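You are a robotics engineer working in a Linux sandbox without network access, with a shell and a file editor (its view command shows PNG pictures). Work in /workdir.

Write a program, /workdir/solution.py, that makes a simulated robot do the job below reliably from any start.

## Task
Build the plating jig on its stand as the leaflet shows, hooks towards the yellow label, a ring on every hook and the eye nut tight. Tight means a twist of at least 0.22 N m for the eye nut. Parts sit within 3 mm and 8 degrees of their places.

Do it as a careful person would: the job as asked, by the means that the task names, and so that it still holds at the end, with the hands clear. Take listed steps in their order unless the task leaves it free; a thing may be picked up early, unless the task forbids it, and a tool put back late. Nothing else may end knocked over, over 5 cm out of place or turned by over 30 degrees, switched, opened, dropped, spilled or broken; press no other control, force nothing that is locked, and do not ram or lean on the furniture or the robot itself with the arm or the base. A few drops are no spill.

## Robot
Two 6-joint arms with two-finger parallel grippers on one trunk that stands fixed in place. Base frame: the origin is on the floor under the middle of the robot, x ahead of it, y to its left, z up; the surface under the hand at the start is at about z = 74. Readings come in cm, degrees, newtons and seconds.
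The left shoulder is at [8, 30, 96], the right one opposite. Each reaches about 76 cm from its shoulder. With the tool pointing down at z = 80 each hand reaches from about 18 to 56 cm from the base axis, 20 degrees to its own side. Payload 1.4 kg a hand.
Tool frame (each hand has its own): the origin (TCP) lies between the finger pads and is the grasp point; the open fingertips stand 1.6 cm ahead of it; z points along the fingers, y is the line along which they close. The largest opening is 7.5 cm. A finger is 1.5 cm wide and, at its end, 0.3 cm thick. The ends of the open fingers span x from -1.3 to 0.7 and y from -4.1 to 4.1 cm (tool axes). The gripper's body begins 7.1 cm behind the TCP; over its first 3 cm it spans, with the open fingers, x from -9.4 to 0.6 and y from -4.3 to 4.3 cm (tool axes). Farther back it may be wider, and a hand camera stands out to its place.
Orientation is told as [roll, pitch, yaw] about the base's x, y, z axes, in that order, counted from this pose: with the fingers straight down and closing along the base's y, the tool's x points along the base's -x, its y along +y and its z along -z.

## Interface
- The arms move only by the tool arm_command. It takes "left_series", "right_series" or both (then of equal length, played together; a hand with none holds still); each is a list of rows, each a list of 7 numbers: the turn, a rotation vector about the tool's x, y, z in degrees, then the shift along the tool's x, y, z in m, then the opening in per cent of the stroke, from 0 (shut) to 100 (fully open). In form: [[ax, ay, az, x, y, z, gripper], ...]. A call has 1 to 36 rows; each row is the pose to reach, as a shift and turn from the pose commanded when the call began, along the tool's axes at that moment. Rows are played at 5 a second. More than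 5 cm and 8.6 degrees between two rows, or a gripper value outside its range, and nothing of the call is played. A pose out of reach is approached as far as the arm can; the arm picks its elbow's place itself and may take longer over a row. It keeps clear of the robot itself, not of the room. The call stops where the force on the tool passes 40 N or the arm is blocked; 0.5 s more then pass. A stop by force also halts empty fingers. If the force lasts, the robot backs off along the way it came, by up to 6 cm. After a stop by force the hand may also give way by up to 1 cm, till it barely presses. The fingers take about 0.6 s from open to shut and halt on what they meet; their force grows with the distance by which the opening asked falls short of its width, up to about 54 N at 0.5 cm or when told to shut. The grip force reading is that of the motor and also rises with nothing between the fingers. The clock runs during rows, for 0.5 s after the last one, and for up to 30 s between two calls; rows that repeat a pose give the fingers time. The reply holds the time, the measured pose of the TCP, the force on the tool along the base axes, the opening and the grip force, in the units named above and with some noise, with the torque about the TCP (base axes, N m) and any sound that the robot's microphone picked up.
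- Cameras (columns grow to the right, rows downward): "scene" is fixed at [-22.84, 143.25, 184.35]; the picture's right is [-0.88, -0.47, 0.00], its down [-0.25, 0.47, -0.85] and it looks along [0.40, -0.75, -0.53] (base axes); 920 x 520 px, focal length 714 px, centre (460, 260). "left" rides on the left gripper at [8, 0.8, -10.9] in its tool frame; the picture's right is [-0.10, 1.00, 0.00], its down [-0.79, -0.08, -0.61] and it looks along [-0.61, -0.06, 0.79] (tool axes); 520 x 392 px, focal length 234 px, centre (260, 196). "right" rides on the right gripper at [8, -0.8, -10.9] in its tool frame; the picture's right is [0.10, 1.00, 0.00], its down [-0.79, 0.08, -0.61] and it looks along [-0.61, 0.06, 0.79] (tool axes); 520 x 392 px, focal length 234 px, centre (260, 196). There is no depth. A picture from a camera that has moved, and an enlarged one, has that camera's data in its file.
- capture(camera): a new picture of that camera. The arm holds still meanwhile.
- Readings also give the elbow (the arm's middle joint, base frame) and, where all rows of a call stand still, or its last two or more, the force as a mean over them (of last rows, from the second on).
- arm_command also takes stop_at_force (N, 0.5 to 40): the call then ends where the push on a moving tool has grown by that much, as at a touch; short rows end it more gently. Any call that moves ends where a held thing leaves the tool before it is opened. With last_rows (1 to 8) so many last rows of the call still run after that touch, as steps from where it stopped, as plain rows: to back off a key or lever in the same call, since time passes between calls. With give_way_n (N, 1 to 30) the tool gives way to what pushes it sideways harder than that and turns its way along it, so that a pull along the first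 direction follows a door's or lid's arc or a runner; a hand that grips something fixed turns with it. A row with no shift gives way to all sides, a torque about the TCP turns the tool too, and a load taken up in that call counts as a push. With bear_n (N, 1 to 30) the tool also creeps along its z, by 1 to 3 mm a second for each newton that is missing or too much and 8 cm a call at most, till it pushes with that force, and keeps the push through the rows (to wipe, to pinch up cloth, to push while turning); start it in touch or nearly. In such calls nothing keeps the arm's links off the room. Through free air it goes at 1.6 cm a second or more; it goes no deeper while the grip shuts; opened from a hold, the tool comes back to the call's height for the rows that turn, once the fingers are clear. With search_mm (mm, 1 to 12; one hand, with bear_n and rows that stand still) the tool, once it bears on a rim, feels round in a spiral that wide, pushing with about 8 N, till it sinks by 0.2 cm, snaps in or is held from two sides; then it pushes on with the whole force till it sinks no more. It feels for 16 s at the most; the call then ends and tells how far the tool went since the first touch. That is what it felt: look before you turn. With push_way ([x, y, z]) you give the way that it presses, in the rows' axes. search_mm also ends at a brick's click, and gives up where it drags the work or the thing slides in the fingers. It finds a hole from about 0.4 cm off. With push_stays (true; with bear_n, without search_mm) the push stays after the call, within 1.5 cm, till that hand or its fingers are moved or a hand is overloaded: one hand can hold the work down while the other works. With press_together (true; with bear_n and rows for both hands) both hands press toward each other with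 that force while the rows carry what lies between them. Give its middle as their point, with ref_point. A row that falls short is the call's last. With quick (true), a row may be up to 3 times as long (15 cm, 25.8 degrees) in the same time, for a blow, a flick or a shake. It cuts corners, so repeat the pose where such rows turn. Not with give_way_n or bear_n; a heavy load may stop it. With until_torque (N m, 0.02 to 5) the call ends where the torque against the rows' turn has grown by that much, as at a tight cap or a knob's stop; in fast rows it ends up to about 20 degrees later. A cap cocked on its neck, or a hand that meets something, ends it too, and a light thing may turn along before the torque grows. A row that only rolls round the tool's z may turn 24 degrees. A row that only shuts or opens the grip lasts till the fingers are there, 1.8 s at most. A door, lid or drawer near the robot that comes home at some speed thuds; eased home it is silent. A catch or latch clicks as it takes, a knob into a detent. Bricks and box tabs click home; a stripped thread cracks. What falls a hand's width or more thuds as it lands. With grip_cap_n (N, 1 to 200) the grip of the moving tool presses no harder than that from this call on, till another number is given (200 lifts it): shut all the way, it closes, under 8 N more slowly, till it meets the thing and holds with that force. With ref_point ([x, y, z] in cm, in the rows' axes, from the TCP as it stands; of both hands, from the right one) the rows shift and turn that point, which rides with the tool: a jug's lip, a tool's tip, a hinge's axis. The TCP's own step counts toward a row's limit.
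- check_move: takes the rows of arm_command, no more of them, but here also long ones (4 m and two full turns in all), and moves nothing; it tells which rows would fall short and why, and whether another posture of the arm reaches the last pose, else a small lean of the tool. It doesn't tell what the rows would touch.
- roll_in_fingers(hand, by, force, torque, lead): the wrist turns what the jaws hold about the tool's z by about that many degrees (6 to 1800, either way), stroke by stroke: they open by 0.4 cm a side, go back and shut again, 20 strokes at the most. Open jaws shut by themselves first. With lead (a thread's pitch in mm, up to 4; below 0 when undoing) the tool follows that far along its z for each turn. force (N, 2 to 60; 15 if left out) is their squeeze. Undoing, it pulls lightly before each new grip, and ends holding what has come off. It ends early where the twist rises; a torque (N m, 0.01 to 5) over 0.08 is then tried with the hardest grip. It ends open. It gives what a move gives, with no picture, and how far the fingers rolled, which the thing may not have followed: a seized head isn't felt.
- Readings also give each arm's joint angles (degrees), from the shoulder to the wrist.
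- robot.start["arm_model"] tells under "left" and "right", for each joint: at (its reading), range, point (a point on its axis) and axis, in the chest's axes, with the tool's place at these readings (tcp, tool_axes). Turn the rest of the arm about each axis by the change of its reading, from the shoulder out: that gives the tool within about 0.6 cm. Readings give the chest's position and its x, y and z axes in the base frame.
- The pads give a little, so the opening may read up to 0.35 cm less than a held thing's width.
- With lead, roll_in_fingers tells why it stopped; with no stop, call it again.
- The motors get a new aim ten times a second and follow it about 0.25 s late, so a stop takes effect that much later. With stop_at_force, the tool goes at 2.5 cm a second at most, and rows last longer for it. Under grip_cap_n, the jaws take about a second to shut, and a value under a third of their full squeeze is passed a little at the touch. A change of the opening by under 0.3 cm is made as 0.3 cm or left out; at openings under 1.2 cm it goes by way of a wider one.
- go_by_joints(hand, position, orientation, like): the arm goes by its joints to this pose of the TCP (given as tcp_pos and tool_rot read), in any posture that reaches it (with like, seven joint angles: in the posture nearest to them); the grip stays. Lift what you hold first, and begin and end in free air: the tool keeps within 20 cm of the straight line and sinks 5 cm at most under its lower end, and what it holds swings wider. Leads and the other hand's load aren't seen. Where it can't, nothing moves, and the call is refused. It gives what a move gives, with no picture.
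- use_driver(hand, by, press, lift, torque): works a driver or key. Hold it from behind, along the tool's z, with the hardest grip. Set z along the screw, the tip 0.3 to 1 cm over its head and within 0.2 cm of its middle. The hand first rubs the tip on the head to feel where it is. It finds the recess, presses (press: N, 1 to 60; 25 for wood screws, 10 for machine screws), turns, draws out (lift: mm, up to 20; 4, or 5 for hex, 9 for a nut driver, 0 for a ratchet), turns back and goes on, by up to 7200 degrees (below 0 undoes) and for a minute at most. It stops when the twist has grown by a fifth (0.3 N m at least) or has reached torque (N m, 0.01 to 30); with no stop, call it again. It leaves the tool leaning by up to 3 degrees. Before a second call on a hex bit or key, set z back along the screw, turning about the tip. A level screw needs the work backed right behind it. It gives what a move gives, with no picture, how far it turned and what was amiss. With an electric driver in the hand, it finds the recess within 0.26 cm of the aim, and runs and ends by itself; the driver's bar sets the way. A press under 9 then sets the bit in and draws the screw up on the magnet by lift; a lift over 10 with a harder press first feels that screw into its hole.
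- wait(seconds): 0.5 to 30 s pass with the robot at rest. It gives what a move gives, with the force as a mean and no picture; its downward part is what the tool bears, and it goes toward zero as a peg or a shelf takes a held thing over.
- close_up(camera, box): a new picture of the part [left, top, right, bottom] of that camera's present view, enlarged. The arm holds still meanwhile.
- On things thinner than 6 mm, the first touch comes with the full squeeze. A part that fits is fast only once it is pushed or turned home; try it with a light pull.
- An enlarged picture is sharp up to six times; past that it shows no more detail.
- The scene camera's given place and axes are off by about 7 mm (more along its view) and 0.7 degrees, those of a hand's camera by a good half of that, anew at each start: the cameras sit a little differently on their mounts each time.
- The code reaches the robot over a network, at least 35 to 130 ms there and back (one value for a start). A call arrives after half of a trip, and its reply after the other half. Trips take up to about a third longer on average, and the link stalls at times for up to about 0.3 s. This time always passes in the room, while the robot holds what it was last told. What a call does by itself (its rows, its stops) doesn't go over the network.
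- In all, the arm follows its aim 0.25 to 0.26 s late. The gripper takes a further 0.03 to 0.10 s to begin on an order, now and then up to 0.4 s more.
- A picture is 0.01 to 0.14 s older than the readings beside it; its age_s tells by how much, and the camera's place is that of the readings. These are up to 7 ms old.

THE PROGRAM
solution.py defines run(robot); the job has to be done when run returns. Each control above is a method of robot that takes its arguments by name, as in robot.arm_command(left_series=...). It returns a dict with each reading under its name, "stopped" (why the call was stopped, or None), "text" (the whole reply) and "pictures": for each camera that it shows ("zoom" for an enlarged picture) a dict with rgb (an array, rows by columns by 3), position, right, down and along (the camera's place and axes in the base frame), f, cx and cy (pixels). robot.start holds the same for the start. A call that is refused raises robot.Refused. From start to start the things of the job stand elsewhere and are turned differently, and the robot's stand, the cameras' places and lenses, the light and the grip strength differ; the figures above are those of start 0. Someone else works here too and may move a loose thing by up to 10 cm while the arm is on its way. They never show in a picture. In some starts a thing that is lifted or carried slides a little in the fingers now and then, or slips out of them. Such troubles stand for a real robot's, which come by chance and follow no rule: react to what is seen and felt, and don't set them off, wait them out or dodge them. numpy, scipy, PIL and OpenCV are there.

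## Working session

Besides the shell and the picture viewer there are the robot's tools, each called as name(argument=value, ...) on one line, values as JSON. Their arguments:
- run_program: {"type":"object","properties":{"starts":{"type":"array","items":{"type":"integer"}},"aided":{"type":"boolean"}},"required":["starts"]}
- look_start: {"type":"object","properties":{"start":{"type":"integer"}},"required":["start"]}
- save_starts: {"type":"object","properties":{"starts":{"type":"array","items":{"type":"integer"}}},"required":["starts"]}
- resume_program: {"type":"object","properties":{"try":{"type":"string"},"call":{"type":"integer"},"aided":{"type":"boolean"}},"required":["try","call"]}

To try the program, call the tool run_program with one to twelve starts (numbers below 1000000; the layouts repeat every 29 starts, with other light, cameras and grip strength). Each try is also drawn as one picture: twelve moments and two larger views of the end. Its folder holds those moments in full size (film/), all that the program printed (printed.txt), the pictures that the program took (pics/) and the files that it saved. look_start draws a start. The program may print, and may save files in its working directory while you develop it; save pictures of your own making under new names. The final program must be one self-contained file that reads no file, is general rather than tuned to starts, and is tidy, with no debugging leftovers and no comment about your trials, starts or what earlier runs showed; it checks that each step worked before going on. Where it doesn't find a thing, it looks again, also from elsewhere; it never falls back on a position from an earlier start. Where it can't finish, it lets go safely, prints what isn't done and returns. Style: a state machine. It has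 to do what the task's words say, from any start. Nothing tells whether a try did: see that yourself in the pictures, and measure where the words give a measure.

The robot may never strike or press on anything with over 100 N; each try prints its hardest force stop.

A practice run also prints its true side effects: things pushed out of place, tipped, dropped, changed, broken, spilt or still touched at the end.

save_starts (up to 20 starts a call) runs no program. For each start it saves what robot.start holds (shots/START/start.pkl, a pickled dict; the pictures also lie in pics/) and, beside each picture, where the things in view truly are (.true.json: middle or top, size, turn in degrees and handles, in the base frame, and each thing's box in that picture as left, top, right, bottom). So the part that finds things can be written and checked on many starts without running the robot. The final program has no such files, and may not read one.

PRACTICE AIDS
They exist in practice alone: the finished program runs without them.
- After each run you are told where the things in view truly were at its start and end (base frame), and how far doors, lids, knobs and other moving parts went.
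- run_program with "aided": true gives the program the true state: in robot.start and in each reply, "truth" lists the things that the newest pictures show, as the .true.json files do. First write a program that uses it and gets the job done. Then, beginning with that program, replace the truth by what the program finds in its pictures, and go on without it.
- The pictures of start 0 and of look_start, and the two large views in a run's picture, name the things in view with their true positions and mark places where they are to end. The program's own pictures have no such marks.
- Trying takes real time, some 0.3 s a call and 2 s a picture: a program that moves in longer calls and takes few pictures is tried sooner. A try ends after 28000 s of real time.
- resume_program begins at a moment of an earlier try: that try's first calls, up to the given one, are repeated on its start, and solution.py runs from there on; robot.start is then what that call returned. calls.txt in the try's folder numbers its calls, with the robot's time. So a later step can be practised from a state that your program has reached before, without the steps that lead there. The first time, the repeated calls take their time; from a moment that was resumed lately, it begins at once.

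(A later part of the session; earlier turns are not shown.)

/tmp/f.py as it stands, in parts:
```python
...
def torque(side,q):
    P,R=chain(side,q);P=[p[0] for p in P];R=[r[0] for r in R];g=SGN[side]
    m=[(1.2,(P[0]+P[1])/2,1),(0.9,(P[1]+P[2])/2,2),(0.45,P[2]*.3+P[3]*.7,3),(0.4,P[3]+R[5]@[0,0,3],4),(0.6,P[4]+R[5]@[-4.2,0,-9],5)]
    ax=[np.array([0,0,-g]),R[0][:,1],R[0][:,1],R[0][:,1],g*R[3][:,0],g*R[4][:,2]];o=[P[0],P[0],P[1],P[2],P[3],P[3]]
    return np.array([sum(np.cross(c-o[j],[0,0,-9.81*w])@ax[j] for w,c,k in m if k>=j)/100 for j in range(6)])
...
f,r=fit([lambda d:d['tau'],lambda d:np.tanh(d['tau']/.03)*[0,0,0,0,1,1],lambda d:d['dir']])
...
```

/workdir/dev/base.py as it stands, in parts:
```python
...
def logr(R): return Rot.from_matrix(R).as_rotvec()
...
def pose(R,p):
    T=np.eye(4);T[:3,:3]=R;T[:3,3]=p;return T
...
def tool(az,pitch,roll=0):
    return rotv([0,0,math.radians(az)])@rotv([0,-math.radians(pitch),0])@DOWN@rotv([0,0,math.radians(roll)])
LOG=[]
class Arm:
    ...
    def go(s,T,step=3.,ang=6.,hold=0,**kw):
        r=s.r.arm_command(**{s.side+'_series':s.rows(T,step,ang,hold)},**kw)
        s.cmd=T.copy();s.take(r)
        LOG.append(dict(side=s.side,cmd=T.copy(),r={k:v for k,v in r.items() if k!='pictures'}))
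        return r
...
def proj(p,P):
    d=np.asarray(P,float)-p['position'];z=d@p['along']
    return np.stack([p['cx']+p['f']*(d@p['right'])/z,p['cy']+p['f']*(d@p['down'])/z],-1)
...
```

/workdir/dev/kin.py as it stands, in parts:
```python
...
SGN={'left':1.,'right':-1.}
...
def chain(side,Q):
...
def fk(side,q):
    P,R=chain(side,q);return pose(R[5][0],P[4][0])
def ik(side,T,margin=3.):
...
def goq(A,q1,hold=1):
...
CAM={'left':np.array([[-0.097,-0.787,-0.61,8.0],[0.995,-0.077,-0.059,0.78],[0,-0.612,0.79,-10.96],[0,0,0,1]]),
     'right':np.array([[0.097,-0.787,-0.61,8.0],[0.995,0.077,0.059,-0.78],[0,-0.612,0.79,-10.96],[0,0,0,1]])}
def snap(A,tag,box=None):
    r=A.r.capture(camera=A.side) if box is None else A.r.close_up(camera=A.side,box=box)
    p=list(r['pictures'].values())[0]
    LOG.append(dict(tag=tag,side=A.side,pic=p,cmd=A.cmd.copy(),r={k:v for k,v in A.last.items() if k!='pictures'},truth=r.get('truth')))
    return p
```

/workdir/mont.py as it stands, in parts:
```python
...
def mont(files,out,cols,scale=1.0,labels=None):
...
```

```bash
cd /workdir; cat > /tmp/g.py <<'E'
exec(open('/tmp/f.py').read().split("for run in")[0])
groups=[[d for d in D if d['run']==run and d['side']==side] for run in ('008_start3','008_start32') for side in SGN]
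def jac(d):
    side=d['side'];P,R=chain(side,d['q']);P=[p[0] for p in P];R=[r[0] for r in R];g=SGN[side];c=d['Cn'][:3,3]
    def rot(a,o): return np.r_[np.cross(a,c-o)*math.pi/180*10,a*5]
    def tr(a): return np.r_[a*10,0,0,0]
    ax=[np.array([0,0,-g]),R[0][:,1],R[0][:,1],R[0][:,1],g*R[3][:,0],g*R[4][:,2]];o=[np.array([6,30*g,92]),P[0],P[1],P[2],P[3],P[3]]
    F={'joint':[rot(a,b) for a,b in zip(ax,o)],'cam':[tr(d['Cn'][:3,k])*.1 for k in range(3)]+[rot(d['Cn'][:3,k],c)*.1 for k in range(3)]}
    I=np.eye(3);F['baseR']=[rot(I[k],o[0]) for k in range(2)];F['baseT']=[tr(I[k]) for k in range(3)]
    tau=torque(side,d['q']);F['flex']=[F['joint'][k]*tau[k] for k in (1,2,3,4)]
    F['len']=[tr(R[1][:,2]),tr(R[2][:,0]),tr(R[3][:,2]),tr(R[0][:,1])]
    F['twist']=[rot(R[1][:,2],P[1]),rot(R[1][:,0],P[1]),rot(R[2][:,0],P[2]),rot(R[2][:,2],P[2]),rot(R[3][:,2],P[3])]
    F['gain']=[F['joint'][k]*(d['q'][k]-[0,0,100,40,90,0][k])/100 for k in range(6)]
    F['sin']=[F['joint'][k]*f(np.radians(d['q'][k])) for k in range(6) for f in (np.sin,np.cos)]
    F['dir']=[F['joint'][k]*np.sign(d['lag'][k]) for k in range(6)]
    F['sgn']=[F['joint'][k]*np.sign(tau[k]) for k in (1,4,5)]
    return F
for d in D:
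    d['lag']=ik(d['side'],d['cmd'],-9)-d['q'];d['Cn']=fk(d['side'],d['q'])@CAM[d['side']];d['F']=jac(d)
    d['y']=np.r_[(d['C'][:3,3]-d['Cn'][:3,3])*10,np.degrees(logr(d['C'][:3,:3]@d['Cn'][:3,:3].T))*5]
def test(keys,show=False):
    R=[]
    for S in groups:
        A=np.array([np.array([c for k in keys for c in d['F'][k]]).T for d in S]);Y=np.array([d['y'] for d in S])
        def sol(A,Y): A=A.reshape(-1,A.shape[2]);return np.linalg.solve(A.T@A+.1*np.eye(A.shape[1]),A.T@Y.ravel())
        for i in range(len(S)): R.append(Y[i]-A[i]@sol(np.delete(A,i,0),np.delete(Y,i,0)))
        if show: print(sol(A,Y))
    R=np.array(R);print(keys,np.sqrt((R**2).mean(0))/[1,1,1,5,5,5],np.median(np.abs(R),0)*1.48/[1,1,1,5,5,5]);return R
b=['joint','cam'];test(b)
for k in ('baseR','baseT','flex','len','twist','gain','sin','dir','sgn'): test(b+[k])
R=test(b+['baseR','baseT'],True);test(b+['baseR','baseT','twist'],True);test(b+['baseR','baseT','flex','dir','sgn'],True)
E
python3 /tmp/g.py
```

```text
['joint', 'cam'] [2.01 2.14 3.86 0.53 0.33 0.22] [1.89 1.78 2.22 0.53 0.28 0.22]
['joint', 'cam', 'baseR'] [2.14 2.08 3.83 0.42 0.28 0.17] [2.25 1.18 1.87 0.44 0.29 0.19]
['joint', 'cam', 'baseT'] [1.82 2.03 3.45 0.5  0.31 0.19] [1.74 1.48 2.22 0.49 0.26 0.21]
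['joint', 'cam', 'flex'] [1.79 2.07 3.8  0.5  0.4  0.25] [1.48 1.77 2.46 0.54 0.43 0.25]
['joint', 'cam', 'len'] [1.84 2.01 3.79 0.48 0.31 0.19] [1.63 1.13 2.69 0.45 0.26 0.2 ]
['joint', 'cam', 'twist'] [2.05 2.16 3.97 0.57 0.33 0.21] [1.77 1.63 2.25 0.53 0.29 0.21]
['joint', 'cam', 'gain'] [1.79 2.14 3.66 0.48 0.39 0.28] [1.65 1.88 1.97 0.5  0.4  0.32]
['joint', 'cam', 'sin'] [1.91 2.19 3.78 0.49 0.42 0.27] [1.96 1.89 2.39 0.43 0.37 0.25]
['joint', 'cam', 'dir'] [1.94 2.16 3.88 0.56 0.38 0.27] [1.88 1.57 2.01 0.58 0.29 0.29]
['joint', 'cam', 'sgn'] [1.99 2.13 3.91 0.55 0.32 0.24] [1.85 1.93 2.4  0.58 0.27 0.26]
[ 1.09 -0.22  0.42  0.41  2.35  0.07  0.82  0.62  0.94  3.29 -2.92 -2.49  0.4  -0.86  0.3  -0.08 -0.33]
[ 0.12  0.05  0.78  1.89  1.68 -3.26  0.56 -1.71  5.4  -1.3  -1.2  -1.51  0.25 -1.05  1.    0.74 -0.62]
[ 1.33 -0.63  0.98 -0.16  2.38  0.67  3.5  -3.01  2.85  3.14 -1.81 -2.45  0.82 -0.76  0.32  0.08 -0.12]
[ 0.08 -0.12  0.79  1.95  1.55 -3.88 -1.36  2.54 -2.24  0.44  1.25  0.84  0.1  -0.99  1.02  0.76 -0.57]
['joint', 'cam', 'baseR', 'baseT'] [1.79 1.98 3.29 0.4  0.3  0.18] [1.36 1.41 2.15 0.4  0.31 0.21]
[ 0.9  -0.24  0.41  0.42  2.26  0.26  0.81  0.77  0.78  3.47 -2.63 -2.28  0.45 -0.86  0.31 -0.08 -0.36 -0.13 -0.05 -0.    0.04 -0.26]
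[ 0.21  0.08  0.73  1.94  1.93 -3.41  0.59 -1.59  5.07 -1.28 -1.21 -1.55  0.26 -1.07  1.04  0.7  -0.65 -0.06  0.32 -0.14  0.07 -0.18]
[ 1.1  -0.63  0.89 -0.13  2.38  0.94  3.74 -3.27  2.46  4.39 -1.35 -2.19  0.97 -0.82  0.32  0.12 -0.15 -0.17  0.11 -0.51 -0.08 -0.49]
[ 0.19 -0.13  0.77  1.94  1.6  -3.95 -1.36  2.6  -2.36  0.71  1.36  0.93  0.04 -0.99  0.99  0.8  -0.58 -0.32 -0.03  0.02  0.27 -0.1 ]
['joint', 'cam', 'baseR', 'baseT', 'twist'] [1.76 2.04 3.36 0.44 0.3  0.2 ] [1.49 1.43 2.12 0.42 0.36 0.25]
[ 1.15 -0.17  0.69  0.29  2.44  0.09  0.76  0.21  1.34  2.72 -3.3  -2.77  0.26 -1.06  0.33 -0.09 -0.32  0.07 -0.06  0.36  0.31 -0.07 -0.06  0.01 -0.04  0.05 -0.01 -0.17
  0.11  0.05]
[ 0.16  0.27  1.16  1.48  1.62 -3.2   0.54 -2.01  5.65 -1.22 -1.38 -1.64  0.54 -1.53  1.02  0.75 -0.62  0.01 -0.09  0.63  0.47 -0.16 -0.03 -0.01  0.01 -0.14 -0.14  0.27
  0.08  0.02]
[ 1.4  -0.67  1.86 -0.21  2.53  0.66  3.34 -2.57  2.5   3.24 -2.21 -2.71  0.92 -0.21  0.33  0.09 -0.25  0.03 -0.2   0.44 -1.13  0.18  0.03 -0.02 -0.07  0.33  0.07 -0.67
  0.15  0.04]
[ 0.17  0.23  1.84  1.32  1.41 -3.73 -1.46  1.96 -1.68  0.45  1.27  0.91  0.5  -1.9   1.18  0.78 -0.48  0.02 -0.14  0.74  1.44 -0.14  0.03 -0.02  0.02 -0.18 -0.1   0.23
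 -0.    0.11]
['joint', 'cam', 'baseR', 'baseT', 'flex', 'dir', 'sgn'] [1.88 2.19 3.59 0.46 0.33 0.24] [1.55 1.29 2.09 0.32 0.35 0.24]
```

```bash
cd /workdir; cat > dev/e3.py <<'E'
def lookpose(side,P,az,el,dist,up=14):
    d=np.array([math.cos(math.radians(el))*math.cos(math.radians(az)),math.cos(math.radians(el))*math.sin(math.radians(az)),-math.sin(math.radians(el))])
    R=tool(az,90-el-38+up);return pose(R,np.array(P)-d*dist-R@CAM[side][:3,3])
VIEWS=[('left',(42.4,37.4,75),80,18,19,2.5),('left',(42.4,45.4,75),20,60,20,4),('left',(30.3,24.3,74.2),-50,30,22,2),('left',(40.6,3.2,76),-70,25,24,3.2),('left',(40.6,3.2,76),-30,35,22,3.2),
 ('left',(54.5,8.5,99),-30,5,17,2.5),('left',(38.1,12.9,80),-40,72,20,2.2),
 ('right',(41.2,-21.5,77),10,25,22,4),('right',(41.2,-29.3,77),0,25,22,3),('right',(41.2,-13.7,77),10,30,22,4),('right',(47,-29.3,77),80,25,26,8),('right',(47,-21.5,76),30,75,28,11),('right',(65,-10,85),15,15,35,12)]
def run(robot):
    A={s:Arm(robot,s) for s in SGN};snap(A['left'],'s');snap(A['right'],'s')
    home={s:ik(s,A[s].T) for s in SGN};last='left'
    for side,P,az,el,dist,half in VIEWS:
        a=A[side]
        if side!=last: goq(A[last],home[last]);last=side
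        T=lookpose(side,P,az,el,dist);q=ik(side,T)
        if q is None: continue
        U=T.copy();U[2,3]=max(U[2,3],90);V=a.cmd.copy();V[2,3]=max(V[2,3],90)
        a.go(V);goq(a,ik(side,U));a.go(T,hold=2);p=snap(a,'full')
        u=proj(p,P);h=half*p['f']/dist*1.25
        snap(a,'zoom',[int(max(0,u[0]-h*1.33)),int(max(0,u[1]-h)),int(min(520,u[0]+h*1.33)),int(min(392,u[1]+h))])
    pickle.dump(LOG,open('log.pkl','wb'))
E
cat dev/base.py dev/kin.py dev/e3.py > solution.py; python3 - <<'E'
exec(open('solution.py').read())
np.set_printoptions(precision=1,suppress=True,linewidth=150)
for side,P,az,el,dist,half in VIEWS:
    T=lookpose(side,P,az,el,dist);U=T.copy();U[2,3]=max(U[2,3],90);print(T[:3,3],(T@CAM[side])[:3,3],ik(side,T),ik(side,U) is not None)
E
```

```text
[42.4 32.8 79.5] [39.3 19.6 80.9] [ 10.6  33.5 111.9  35.3 138.   90.9] True
[41.8 44.4 82.3] [33.  42.  92.3] [-21.7  36.2  92.6  45.2  89.8  -1.7] True
[25.8 28.5 81. ] [18.1 38.9 85.2] [-11.7 -14.2 161.9  13.2  58.8 -56.3] True
[37.  10.9 83.1] [33.2 23.6 86.1] [ 22.8  13.4 131.9   4.1  61.2 -39.2] True
[35.4  5.3 83.3] [25.  12.2 88.6] [ 41.4  16.9 123.3   9.2  95.9   9.8] True
[ 51.1   9.6 102.2] [ 39.8  17.  100.5] [ 22.5   8.5 105.4   5.3  83.4  -3.6] True
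[38.1 11.9 87.3] [33.4 16.9 99. ] [30.9 40.1 76.2 69.6 90.9 -9. ] True
[ 34.5 -21.9  83.3] [ 21.6 -25.   86.3] [ 17.9  -5.4 154.6  -9.9  95.2   6. ] True
[ 34.5 -28.5  83.3] [ 21.3 -29.3  86.3] [  4.1  -8.1 156.9  -9.7  92.7   3.1] True
[ 35.  -14.   83.8] [ 22.4 -17.   88. ] [ 33.1   4.3 139.7   2.2 103.3  19. ] True
[ 44.4 -39.3  85. ] [ 42.9 -52.5  88. ] [ -24.4   39.2   85.    67.9   50.5 -108.8] True
[ 45.7 -21.4  91. ] [ 40.7 -25.1 103. ] None False
[ 45.2 -14.5  93.4] [ 32.3 -18.8  94.1] [ 23.6   3.1 125.1   1.2  96.7   5.5] True
```

```bash
cd /workdir; ls; ls dev; cat dev/base.py; cat dev/kin.py; cat dev/e3.py
```

```text
dev
mont.py
pics
runs
shots
solution.py
start0
v
ba.py
base.py
cal1.pkl
e1.py
e2.py
e3.py
kin.py
shapes0.py
vis.py
import math, pickle, time
import numpy as np, cv2
from scipy.spatial.transform import Rotation as Rot
DOWN=np.diag([-1.,1.,-1.])
def unit(v):
    v=np.asarray(v,float); return v/np.linalg.norm(v)
def rotv(v): return Rot.from_rotvec(np.asarray(v,float)).as_matrix()
def logr(R): return Rot.from_matrix(R).as_rotvec()
def rpy(r): return Rot.from_euler('xyz',r,degrees=True).as_matrix()@DOWN
def pose(R,p):
    T=np.eye(4);T[:3,:3]=R;T[:3,3]=p;return T
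def inv(T): return pose(T[:3,:3].T,-T[:3,:3].T@T[:3,3])
def tool(az,pitch,roll=0):
    return rotv([0,0,math.radians(az)])@rotv([0,-math.radians(pitch),0])@DOWN@rotv([0,0,math.radians(roll)])
LOG=[]
class Arm:
    def __init__(s,robot,side):
        s.r=robot;s.side=side;s.grip=100;s.take(robot.start);s.cmd=s.T.copy()
    def take(s,r):
        s.last=r
        s.T=pose(rpy(r[s.side+'_tool_rot']),r[s.side+'_tcp_pos']);s.q=np.array(r[s.side+'_joint angles'])
    def rows(s,T,step=3.,ang=6.,hold=0):
        D=inv(s.cmd)@T; w=logr(D[:3,:3])
        n=max(1,int(math.ceil(max(np.linalg.norm(D[:3,3])/step,np.degrees(np.linalg.norm(w))/ang))))
        rows=[list(np.degrees(w)*k/n)+list(D[:3,3]*k/n/100)+[s.grip] for k in range(1,n+1)]
        return [[float(x) for x in r] for r in rows+[rows[-1]]*hold]
    def go(s,T,step=3.,ang=6.,hold=0,**kw):
        r=s.r.arm_command(**{s.side+'_series':s.rows(T,step,ang,hold)},**kw)
        s.cmd=T.copy();s.take(r)
        LOG.append(dict(side=s.side,cmd=T.copy(),r={k:v for k,v in r.items() if k!='pictures'}))
        return r
    def err(s,T):
        return np.round(s.T[:3,3]-T[:3,3],2),np.round(np.degrees(logr(s.T[:3,:3]@T[:3,:3].T)),1)
def proj(p,P):
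    d=np.asarray(P,float)-p['position'];z=d@p['along']
    return np.stack([p['cx']+p['f']*(d@p['right'])/z,p['cy']+p['f']*(d@p['down'])/z],-1)
def zoom_at(robot,cam,p,P,half):
    u=proj(p,P);h=half*p['f']/((np.asarray(P)-p['position'])@p['along'])
    H,W=p['rgb'].shape[:2];a=W/H
    return robot.close_up(camera=cam,box=[int(max(0,u[0]-h*a)),int(max(0,u[1]-h)),int(min(W,u[0]+h*a)),int(min(H,u[1]+h))])
LIM=np.array([[-148,173],[-88,118],[2,175],[-88,88],[2,178],[-118,118]],float)
SGN={'left':1.,'right':-1.}
UPPER,FORE,FORE_UP,WRIST,HAND,HAND_OFF=26.4,24.5,6.0,7.4,16.63,4.4
def rmat(axis,a):
    c,s=np.cos(a),np.sin(a);R=np.zeros(a.shape+(3,3));i,j=(axis+1)%3,(axis+2)%3
    R[...,axis,axis]=1;R[...,i,i]=c;R[...,j,j]=c;R[...,i,j]=-s;R[...,j,i]=s
    return R
def chain(side,Q):
    g=SGN[side];a=np.radians(np.atleast_2d(Q))
    R1=rmat(2,-g*a[:,0]);S=np.array([6,30*g,96.])+R1@[2.,0,0]
    R2=R1@rmat(1,a[:,1]);E=S+R2@[0,0,UPPER]
    R3=R2@rmat(1,a[:,2]-math.pi/2);W=E+R3@[FORE,0,FORE_UP]
    R4=R3@rmat(1,a[:,3]-math.pi/2);V=W+R4@[0,0,-WRIST]
    R5=R4@rmat(0,g*(a[:,4]-math.pi/2));R6=R5@rmat(2,g*a[:,5])
    P=V+R6@[-HAND_OFF,0,-HAND]
    return (S,E,W,V,P),(R1,R2,R3,R4,R5,R6@DOWN)
def fk(side,q):
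    P,R=chain(side,q);return pose(R[5][0],P[4][0])
def ik(side,T,margin=3.):
    g=SGN[side];R=T[:3,:3];V=T[:3,3]-R@[HAND_OFF,0,HAND]-[6,30*g,96]
    az=math.atan2(V[1],V[0]);Rl=rotv([0,0,-az])@R;z=Rl[:,2]
    b=math.atan2(-z[0],-z[2]);r=math.hypot(V[0],V[1])-2+WRIST*math.sin(b);h=V[2]+WRIST*math.cos(b)
    L=math.hypot(FORE,FORE_UP);d=math.hypot(r,h);c=(d*d-UPPER**2-L*L)/(2*UPPER*L)
    if abs(c)>0.995: return None
    e=math.acos(c);q2=math.atan2(r,h)-math.atan2(L*math.sin(e),UPPER+L*math.cos(e));q3=e+math.atan2(FORE_UP,FORE)
    q4=b-q2-q3+math.pi;q4=(q4+math.pi)%(2*math.pi)-math.pi
    s=math.asin(np.clip(z[1],-1,1));M=(rotv([0,b,0])@rotv([s,0,0])).T@Rl@DOWN
    q=np.degrees([-g*az,q2,q3,q4,g*s+math.pi/2,g*math.atan2(M[1,0],M[0,0])])
    return q if np.all(q>=LIM[:,0]+margin) and np.all(q<=LIM[:,1]-margin) else None
def goq(A,q1,hold=1):
    q0=ik(A.side,A.cmd,-5);n=max(1,int(np.ceil(np.abs(q1-q0).max()/4)))
    rows=[]
    for k in range(1,n+1):
        rows.append(fk(A.side,q0+(q1-q0)*k/n))
    rows+=[rows[-1]]*hold
    while rows:
        part,rows=rows[:36],rows[36:];I=inv(A.cmd);S=[]
        for T in part:
            D=I@T;S.append([float(x) for x in list(np.degrees(logr(D[:3,:3])))+list(D[:3,3]/100)+[A.grip]])
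        r=A.r.arm_command(**{A.side+'_series':S});A.cmd=part[-1];A.take(r)
        if r['stopped']: print('STOP',r['stopped'])
    return r
CAM={'left':np.array([[-0.097,-0.787,-0.61,8.0],[0.995,-0.077,-0.059,0.78],[0,-0.612,0.79,-10.96],[0,0,0,1]]),
     'right':np.array([[0.097,-0.787,-0.61,8.0],[0.995,0.077,0.059,-0.78],[0,-0.612,0.79,-10.96],[0,0,0,1]])}
def snap(A,tag,box=None):
    r=A.r.capture(camera=A.side) if box is None else A.r.close_up(camera=A.side,box=box)
    p=list(r['pictures'].values())[0]
    LOG.append(dict(tag=tag,side=A.side,pic=p,cmd=A.cmd.copy(),r={k:v for k,v in A.last.items() if k!='pictures'},truth=r.get('truth')))
    return p
def lookpose(side,P,az,el,dist,up=14):
    d=np.array([math.cos(math.radians(el))*math.cos(math.radians(az)),math.cos(math.radians(el))*math.sin(math.radians(az)),-math.sin(math.radians(el))])
    R=tool(az,90-el-38+up);return pose(R,np.array(P)-d*dist-R@CAM[side][:3,3])
VIEWS=[('left',(42.4,37.4,75),80,18,19,2.5),('left',(42.4,45.4,75),20,60,20,4),('left',(30.3,24.3,74.2),-50,30,22,2),('left',(40.6,3.2,76),-70,25,24,3.2),('left',(40.6,3.2,76),-30,35,22,3.2),
 ('left',(54.5,8.5,99),-30,5,17,2.5),('left',(38.1,12.9,80),-40,72,20,2.2),
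 ('right',(41.2,-21.5,77),10,25,22,4),('right',(41.2,-29.3,77),0,25,22,3),('right',(41.2,-13.7,77),10,30,22,4),('right',(47,-29.3,77),80,25,26,8),('right',(47,-21.5,76),30,75,28,11),('right',(65,-10,85),15,15,35,12)]
def run(robot):
    A={s:Arm(robot,s) for s in SGN};snap(A['left'],'s');snap(A['right'],'s')
    home={s:ik(s,A[s].T) for s in SGN};last='left'
    for side,P,az,el,dist,half in VIEWS:
        a=A[side]
        if side!=last: goq(A[last],home[last]);last=side
        T=lookpose(side,P,az,el,dist);q=ik(side,T)
        if q is None: continue
        U=T.copy();U[2,3]=max(U[2,3],90);V=a.cmd.copy();V[2,3]=max(V[2,3],90)
        a.go(V);goq(a,ik(side,U));a.go(T,hold=2);p=snap(a,'full')
        u=proj(p,P);h=half*p['f']/dist*1.25
        snap(a,'zoom',[int(max(0,u[0]-h*1.33)),int(max(0,u[1]-h)),int(min(520,u[0]+h*1.33)),int(min(392,u[1]+h))])
    pickle.dump(LOG,open('log.pkl','wb'))
```

run_program(starts=[3])

```text
start 3: the program ran to its end; ended at 84 s after 63 calls; force stops 0; side effects: none; picture: runs/009_start3/film.png
truly, at the start (base frame, cm): spacer tube middle [38.9, -3.3, 77.0], turned -166.0 degrees; hook bar middle [31.2, 43.8, 74.8], turned 73.0 degrees; large ring middle [41.4, -13.7, 77.4], turned -90.0 degrees; large ring middle [45.2, -13.7, 77.4], turned -90.0 degrees; large ring middle [49.4, -13.7, 77.4], turned -90.0 degrees; large ring middle [54.0, -13.7, 77.4], turned -90.0 degrees; spacer tube middle [38.1, 12.9, 77.0], turned 155.0 degrees; hook bar middle [43.7, 49.4, 74.8], turned -90.0 degrees; triangle ring middle [41.2, -21.5, 77.1], turned -90.0 degrees; triangle ring middle [45.4, -21.5, 77.1], turned -90.0 degrees; triangle ring middle [49.6, -21.5, 77.1], turned -90.0 degrees; triangle ring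 middle [53.8, -21.5, 77.1], turned -90.0 degrees; spacer tube middle [33.4, -17.4, 77.0], turned 158.0 degrees; hook bar middle [61.6, 27.5, 74.8], turned -35.0 degrees; small ring middle [41.0, -29.3, 76.7], turned -90.0 degrees; small ring middle [45.2, -29.3, 76.7], turned -90.0 degrees
truly, at the end (base frame, cm): spacer tube middle [38.9, -3.3, 77.0], turned -166.0 degrees; hook bar middle [31.2, 43.8, 74.8], turned 73.0 degrees; large ring middle [41.4, -13.7, 77.4], turned -90.0 degrees; large ring middle [45.2, -13.7, 77.4], turned -90.0 degrees; large ring middle [49.4, -13.7, 77.4], turned -90.0 degrees; large ring middle [54.0, -13.7, 77.4], turned -90.0 degrees; spacer tube middle [38.1, 12.9, 77.0], turned 155.0 degrees; hook bar middle [43.7, 49.4, 74.8], turned -90.0 degrees; triangle ring middle [41.2, -21.5, 77.1], turned -90.0 degrees; triangle ring middle [53.8, -21.5, 77.1], turned -90.0 degrees; spacer tube middle [33.4, -17.4, 77.0], turned 158.0 degrees; hook bar middle [61.6, 27.5, 74.8], turned -35.0 degrees; small ring middle [41.0, -29.3, 76.7], turned -90.0 degrees; copper washer middle [31.6, 26.1, 74.2], turned 121.0 degrees; eye nut middle [40.7, 3.6, 76.6], turned -150.0 degrees; leaflet middle [77.3, -16.1, 87.3], turned -93.0 degrees
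```

```bash
cd /workdir; cat mont.py; python -c "
import pickle
from mont import mont
L=pickle.load(open('runs/009_start3/log.pkl','rb'))
Z=[l for l in L if l.get('tag')=='zoom']
print(len(Z),[z['pic']['rgb'].shape for z in Z])
mont([z['pic']['rgb'] for z in Z[:6]],'v/a.png',3,1.0)
mont([z['pic']['rgb'] for z in Z[6:]],'v/b.png',3,1.0)
"; cat dev/vis.py dev/shapes0.py
```

```text
import sys, cv2, numpy as np
def mont(files,out,cols,scale=1.0,labels=None):
    ims=[cv2.imread(f) if isinstance(f,str) else f for f in files]
    h=max(i.shape[0] for i in ims); w=max(i.shape[1] for i in ims)
    rows=(len(ims)+cols-1)//cols
    M=np.zeros((rows*h,cols*w,3),np.uint8)
    for k,i in enumerate(ims):
        i=i.copy()
        if labels: cv2.putText(i,str(labels[k]),(5,22),0,0.7,(0,255,255),2)
        M[k//cols*h:k//cols*h+i.shape[0],k%cols*w:k%cols*w+i.shape[1]]=i
    if scale!=1: M=cv2.resize(M,None,fx=scale,fy=scale,interpolation=cv2.INTER_AREA if scale<1 else cv2.INTER_CUBIC)
    cv2.imwrite(out,M)
12 [(392, 520, 3), (392, 520, 3), (392, 520, 3), (392, 520, 3), (392, 520, 3), (392, 520, 3), (392, 520, 3), (392, 520, 3), (392, 520, 3), (392, 520, 3), (392, 520, 3), (392, 520, 3)]
from scipy.spatial import ConvexHull
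from scipy.ndimage import map_coordinates
def move(T,P): return np.asarray(P,float)@T[:3,:3].T+T[:3,3]
def block(x,y,z): return np.array([[a,b,c] for a in x for b in y for c in z],float)
def drum(r,z0,z1,n=32,r1=None):
    a=np.arange(n)*2*math.pi/n
    return np.vstack([np.c_[q*np.cos(a),q*np.sin(a),np.full(n,z)] for q,z in ((r,z0),(r if r1 is None else r1,z1))])
class Shape:
    def __init__(s,pieces):
        s.verts=np.vstack([v for v,_ in pieces]);s.paints=[p for _,p in pieces]
        planes,first,edges,sides,owner,base=[],[],[],[],[],0
        for k,(v,_) in enumerate(pieces):
            h=ConvexHull(v);first.append(sum(map(len,planes)));planes.append(np.unique(h.equations.round(5)+0.,axis=0))
            for f,(tri,near) in enumerate(zip(h.simplices,h.neighbors)):
                for j,g in enumerate(near):
                    if g>f and h.equations[f,:3]@h.equations[g,:3]<0.9999:
                        edges.append(np.delete(tri,j)+base);sides.append(h.equations[[f,g]]);owner.append(k)
            base+=len(v)
        s.planes,s.first=np.vstack(planes),np.array(first)
        s.edges,s.sides,s.owner=np.array(edges),np.array(sides),np.array(owner)
    def cast(s,eye,rays):
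        """Entry depth of each ray into each piece (inf for a miss)."""
        slope=rays@s.planes[:,:3].T;gap=-(s.planes[:,:3]@eye+s.planes[:,3])
        t=gap/np.where(np.abs(slope)<1e-9,1e-9,slope)
        a=np.maximum.reduceat(np.where(slope<0,t,-np.inf),s.first,1);b=np.minimum.reduceat(np.where(slope>=0,t,np.inf),s.first,1)
        return np.where((a<b)&(a>0),a,np.inf)
def finger_pieces(w):
    out=[]
    for g in (1,-1):
        tip=[(x,g*(w/2+y),z) for x0,z,t in ((-.55,1.6,.22),(-3.3,-1.5,.72)) for x in (x0,.62) for y in (0,t)]
        mid=[(x,g*(w/2+y),z) for x0,z,i,t in ((-3.3,-1.5,0,.72),(-7,-5.7,.35,2.7)) for x in (x0,.62) for y in (i,t)]
        out+=[(np.array(tip),'dark'),(np.array(mid),'dark'),(block((-9.4,.62),(g*(w/2+.35),g*(w/2+2.7)),(-7.1,-5.7)),'dark')]
    return out+[(block((-9.4,.6),(-4.5,4.5),(-9,-7.1)),'dark')]
def ramp(x,a,b): return np.clip((x-a)/(b-a),0,1)
def paint_score(name,a,b,l):
    if name=='green': return ramp(-a,.05,.35)
    if name=='yellow': return ramp(b-1.5*a,.25,.6)*ramp(a,-.1,0)
    if name=='copper': return ramp(a,.29,.43)*ramp(b-1.5*a,.35,.15)
    if name=='grey': return ramp(b,.25,.1)*ramp(a,-.25,-.12)
    if name=='dark': return ramp(b,.25,.1)*ramp(l,4.9,4.3)
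    if name=='rack': return ramp(a,.23,.31)
class View:
    def __init__(s,pic,tint=(0,0,0)):
        s.rgb=pic['rgb'].astype(np.float32);s.f=pic['f'];s.c=np.array([pic['cx'],pic['cy']]);s.tint=tint
        U,_,V=np.linalg.svd(np.array([pic['right'],pic['down'],pic['along']]).T)
        s.C=pose(U@V,pic['position']);s.size=np.array(s.rgb.shape[1::-1])
    def project(s,P):
        X=move(inv(s.C),P);return s.c+s.f*X[...,:2]/np.maximum(X[...,2:],.5)
    def rays(s,u):
        d=(np.asarray(u,float)-s.c)/s.f;return np.concatenate([d,np.ones(d.shape[:-1]+(1,))],-1)@s.C[:3,:3].T
    def on_level(s,u,z):
        d=s.rays(u);return s.C[:3,3]+d*((z-s.C[2,3])/d[...,2:])
    def sample(s,u):
        u=(u-.5).astype(np.float32)
        return cv2.remap(s.rgb,u[...,0],u[...,1],cv2.INTER_LINEAR,borderMode=cv2.BORDER_REPLICATE)
    def chroma(s,rgb):
        l=np.log(rgb+6)
        return l[...,0]-l[...,1]-s.tint[0],l[...,1]-l[...,2]-s.tint[1],l.mean(-1)-s.tint[2]
def wood_tint(v):
    X,Y=np.meshgrid(np.arange(28,62,.5),np.arange(-25,50,.5));u=v.project(np.stack([X,Y,X*0+74],-1).reshape(-1,3))
    u=u[np.all((u>1)&(u<v.size-1),1)];a,b,l=v.chroma(v.sample(u[None])[0]);k=(a>.08)&(a<.5)&(b>.15)&(b<.7)&(l>4.2)
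    return np.median(a[k])-.21,np.median(b[k])-.33,np.median(l[k])-5.05
def outline(view,shape,T,others=(),gap=6.):
    """Visible outline points: (edge, fraction, point, picture normal, paint)."""
    eye=move(inv(T),view.C[:3,3]);front=shape.sides[...,:3]@eye+shape.sides[...,3]>0
    e=np.flatnonzero(front[:,0]!=front[:,1]);W=move(T,shape.verts);ends=view.project(W)[shape.edges[e]]
    n=np.clip(np.linalg.norm(ends[:,0]-ends[:,1],axis=1)/gap,0,80);n=np.diff(np.r_[0,np.round(np.cumsum(n))]).astype(int)
    t=(np.arange(n.sum())-np.repeat(np.cumsum(n)-n,n)+.5)/np.repeat(n,n);e=np.repeat(e,n)
    A,B=W[shape.edges[e,0]],W[shape.edges[e,1]];P=A+(B-A)*t[:,None];u=view.project(P)
    d=view.project(P+(B-A)*1e-3)-u;N=np.c_[-d[:,1],d[:,0]]/(np.linalg.norm(d,axis=1)[:,None]+1e-12)
    out=view.project(P+1e-3*shape.sides[e,:,:3].sum(1)@T[:3,:3].T)-u;N*=np.sign((out*N).sum(1))[:,None]
    depth=move(inv(view.C),P)[:,2];ok=np.all((u>4)&(u<view.size-4),1)&(depth>2)
    e,t,P,u,N,depth=(x[ok] for x in (e,t,P,u,N,depth));paint=np.array(shape.paints)[shape.owner[e]];ok=np.ones(len(e),bool)
    for S,Ts in ((shape,T),*others):
        I=inv(Ts);eye=move(I,view.C[:3,3])
        inner=S.cast(eye,view.rays(u-1.5*N)@I[:3,:3].T);outer=S.cast(eye,view.rays(u+2.5*N)@I[:3,:3].T)
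        if S is shape and Ts is T: inner[np.arange(len(e)),shape.owner[e]]=np.inf
        same=paint[:,None]==np.array(S.paints)
        ok&=~((inner<depth[:,None]-.1).any(1)|(outer<depth[:,None]-.1).any(1)|(np.isfinite(outer)&same).any(1))
    return tuple(x[ok] for x in (e,t,P,N,paint))
def edge_scores(view,u,N,paint,reach):
    """How well each place along the normals looks like the paint's border; and the colours there."""
    s=np.arange(-reach-4,reach+5.);Tn=np.c_[-N[:,1],N[:,0]]
    line=u[:,None]+s[None,:,None]*N[:,None];rgb=sum(view.sample(line+k*Tn[:,None]) for k in (-1,0,1))/3
    a,b,l=view.chroma(rgb);m=np.zeros(a.shape)
    for name in set(paint): k=paint==name;m[k]=paint_score(name,a[k],b[k],l[k])
    n=2*reach+1;part=lambda x,*ks:sum(x[:,k:k+n] for k in ks)/len(ks)
    step=np.linalg.norm(part(rgb,3)-part(rgb,5),axis=2)
    return (part(m,1,2,3)-part(m,5,6,7))*(.6+.4*ramp(step,0,60)),rgb
def find_edges(view,u,N,paint,reach):
    score,rgb=edge_scores(view,u,N,paint,reach);s=np.arange(-reach,reach+1)
    k=np.argmax(score*(1-.4*(s/(reach+1))**2),1);i=np.arange(len(u));near=rgb[i[:,None],k[:,None]+np.arange(9)]
    axis=near[:,:2].mean(1)-near[:,7:].mean(1);slope=np.maximum(((near[:,:-1]-near[:,1:])*axis[:,None]).sum(2),0)
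    slope[:,[0,-1]]=0;slope=np.maximum(slope-.3*slope.max(1,keepdims=True),0)
    return s[k]+slope@(np.arange(8)-3.5)/(slope.sum(1)+1e-9),score[i,k]
def slopes(view,P,N):
    """Change of the picture offset along N per shift of P."""
    X=move(inv(view.C),P);g=np.c_[N,-(N*X[:,:2]).sum(1)/X[:,2]]*view.f/X[:,2:]
    return g@view.C[:3,:3].T
def twist(T,x,about):
    R=rotv(x[3:]);return pose(R,about-R@about+x[:3])@T
def best_shift(view,u,N,paint,reach):
    score,_=edge_scores(view,u,N,paint,int(reach*1.42)+1);g=np.arange(-reach,reach+1.)
    D=np.stack(np.meshgrid(g,g),-1).reshape(-1,2);k=np.round(N@D.T).astype(int)+score.shape[1]//2
    tot=np.take_along_axis(score,k,1).mean(0);return D[np.argmax(tot)],tot.max()
GS=dict(px=6.,py=8.5,ph=1.2,post=.6,top=23.8,stud=.4,tip=25.8)
GB=dict(L=13.,w=.5,z0=.3,z1=1.3,hub=1.4,hole=.66,h=1.6)
def stand_pieces(g=GS):
    return [(block((-g['px'],g['px']),(-g['py'],g['py']),(0,g['ph'])),'grey'),(block((-g['post'],g['post']),(-g['post'],g['post']),(g['ph'],g['top'])),'copper'),(drum(g['stud'],g['top'],g['tip'],16),'copper')]
def bar_pieces(g=GB):
    o,i,h=g['hub'],g['hole'],g['h']
    return [(block((-g['w'],g['w']),(s*o,s*g['L']),(g['z0'],g['z1'])),'green') for s in (1,-1)]+[(block((s*i,s*o),(-o,o),(0,h)),'green') for s in (1,-1)]+[(block((-o,o),(s*i,s*o),(0,h)),'green') for s in (1,-1)]
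def tube_pieces(g=dict(r=1.39,h=6.)): return [(drum(g['r'],0,g['h']),'yellow')]
def flat(x,y,z,yaw): return pose(rotv([0,0,math.radians(yaw)]),[x,y,z])
def draw(view,items,S=2,hand=()):
    im=cv2.resize(view.rgb[:,:,::-1].astype(np.uint8),None,fx=S,fy=S,interpolation=cv2.INTER_CUBIC)
    for k,(sh,T) in enumerate(items):
        e,t,P,N,paint=outline(view,sh,T,items[:k]+items[k+1:]+list(hand),5)
        for p in view.project(P)*S: cv2.circle(im,(int(p[0]),int(p[1])),1,(255,0,255),-1)
    return im
def fit_cam(view,items,hand,reaches=(8,5,3,2,2),coarse=16):
    C0=view.C.copy()
    def obs():
        O=[outline(view,sh,T,items[:k]+items[k+1:]+[(hand[0],view.C@hand[1])] if hand else items[:k]+items[k+1:]) for k,(sh,T) in enumerate(items)]
        return [np.concatenate(x) for x in zip(*O)],np.concatenate([np.full(len(o[0]),k) for k,o in enumerate(O)])
    if coarse:
        best=None
        for roll in (-4,-2,0,2,4):
            view.C=C0@pose(rotv([0,0,math.radians(roll)]),[0,0,0]);(e,t,P,N,paint),_=obs()
            d,sc=best_shift(view,view.project(P),N,paint,coarse)
            if best is None or sc>best[0]: best=sc,view.C@pose(rotv([d[1]/view.f*.8,-d[0]/view.f*.8,0]),[0,0,0])
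        view.C=best[1]
    for reach in reaches:
        (e,t,P,N,paint),own=obs();u=view.project(P);off,sc=find_edges(view,u,N,paint,reach);m=u+N*off[:,None]
        for it in range(4):
            r=((m-view.project(P))*N).sum(1);g=slopes(view,P,N);J=-np.c_[g,np.cross(P-view.C[:3,3],g)]
            w=(sc>.25)/(1+(r/(reach*.25))**2)**2
            x=np.linalg.solve(J.T@(J*w[:,None])+np.diag([1,1,1,100,100,100]),J.T@(w*r));view.C=twist(view.C,x,view.C[:3,3])
    k=(sc>.25)&(np.abs(r)<1.5)
    return dict(e=e[k],t=t[k],N=N[k],m=m[k],own=own[k],frac=k.mean(),rms=np.sqrt((r[k]**2).mean()))
```

```bash
cd /workdir; python -c "
import pickle,numpy as np
from mont import mont
L=pickle.load(open('runs/009_start3/log.pkl','rb'))
Z=[np.ascontiguousarray(l['pic']['rgb'][:,:,::-1]) for l in L if l.get('tag')=='zoom']
mont(Z[:6],'v/a.png',3,1.0)
mont(Z[6:],'v/b.png',3,1.0)
"
```

```text
(no output)
```

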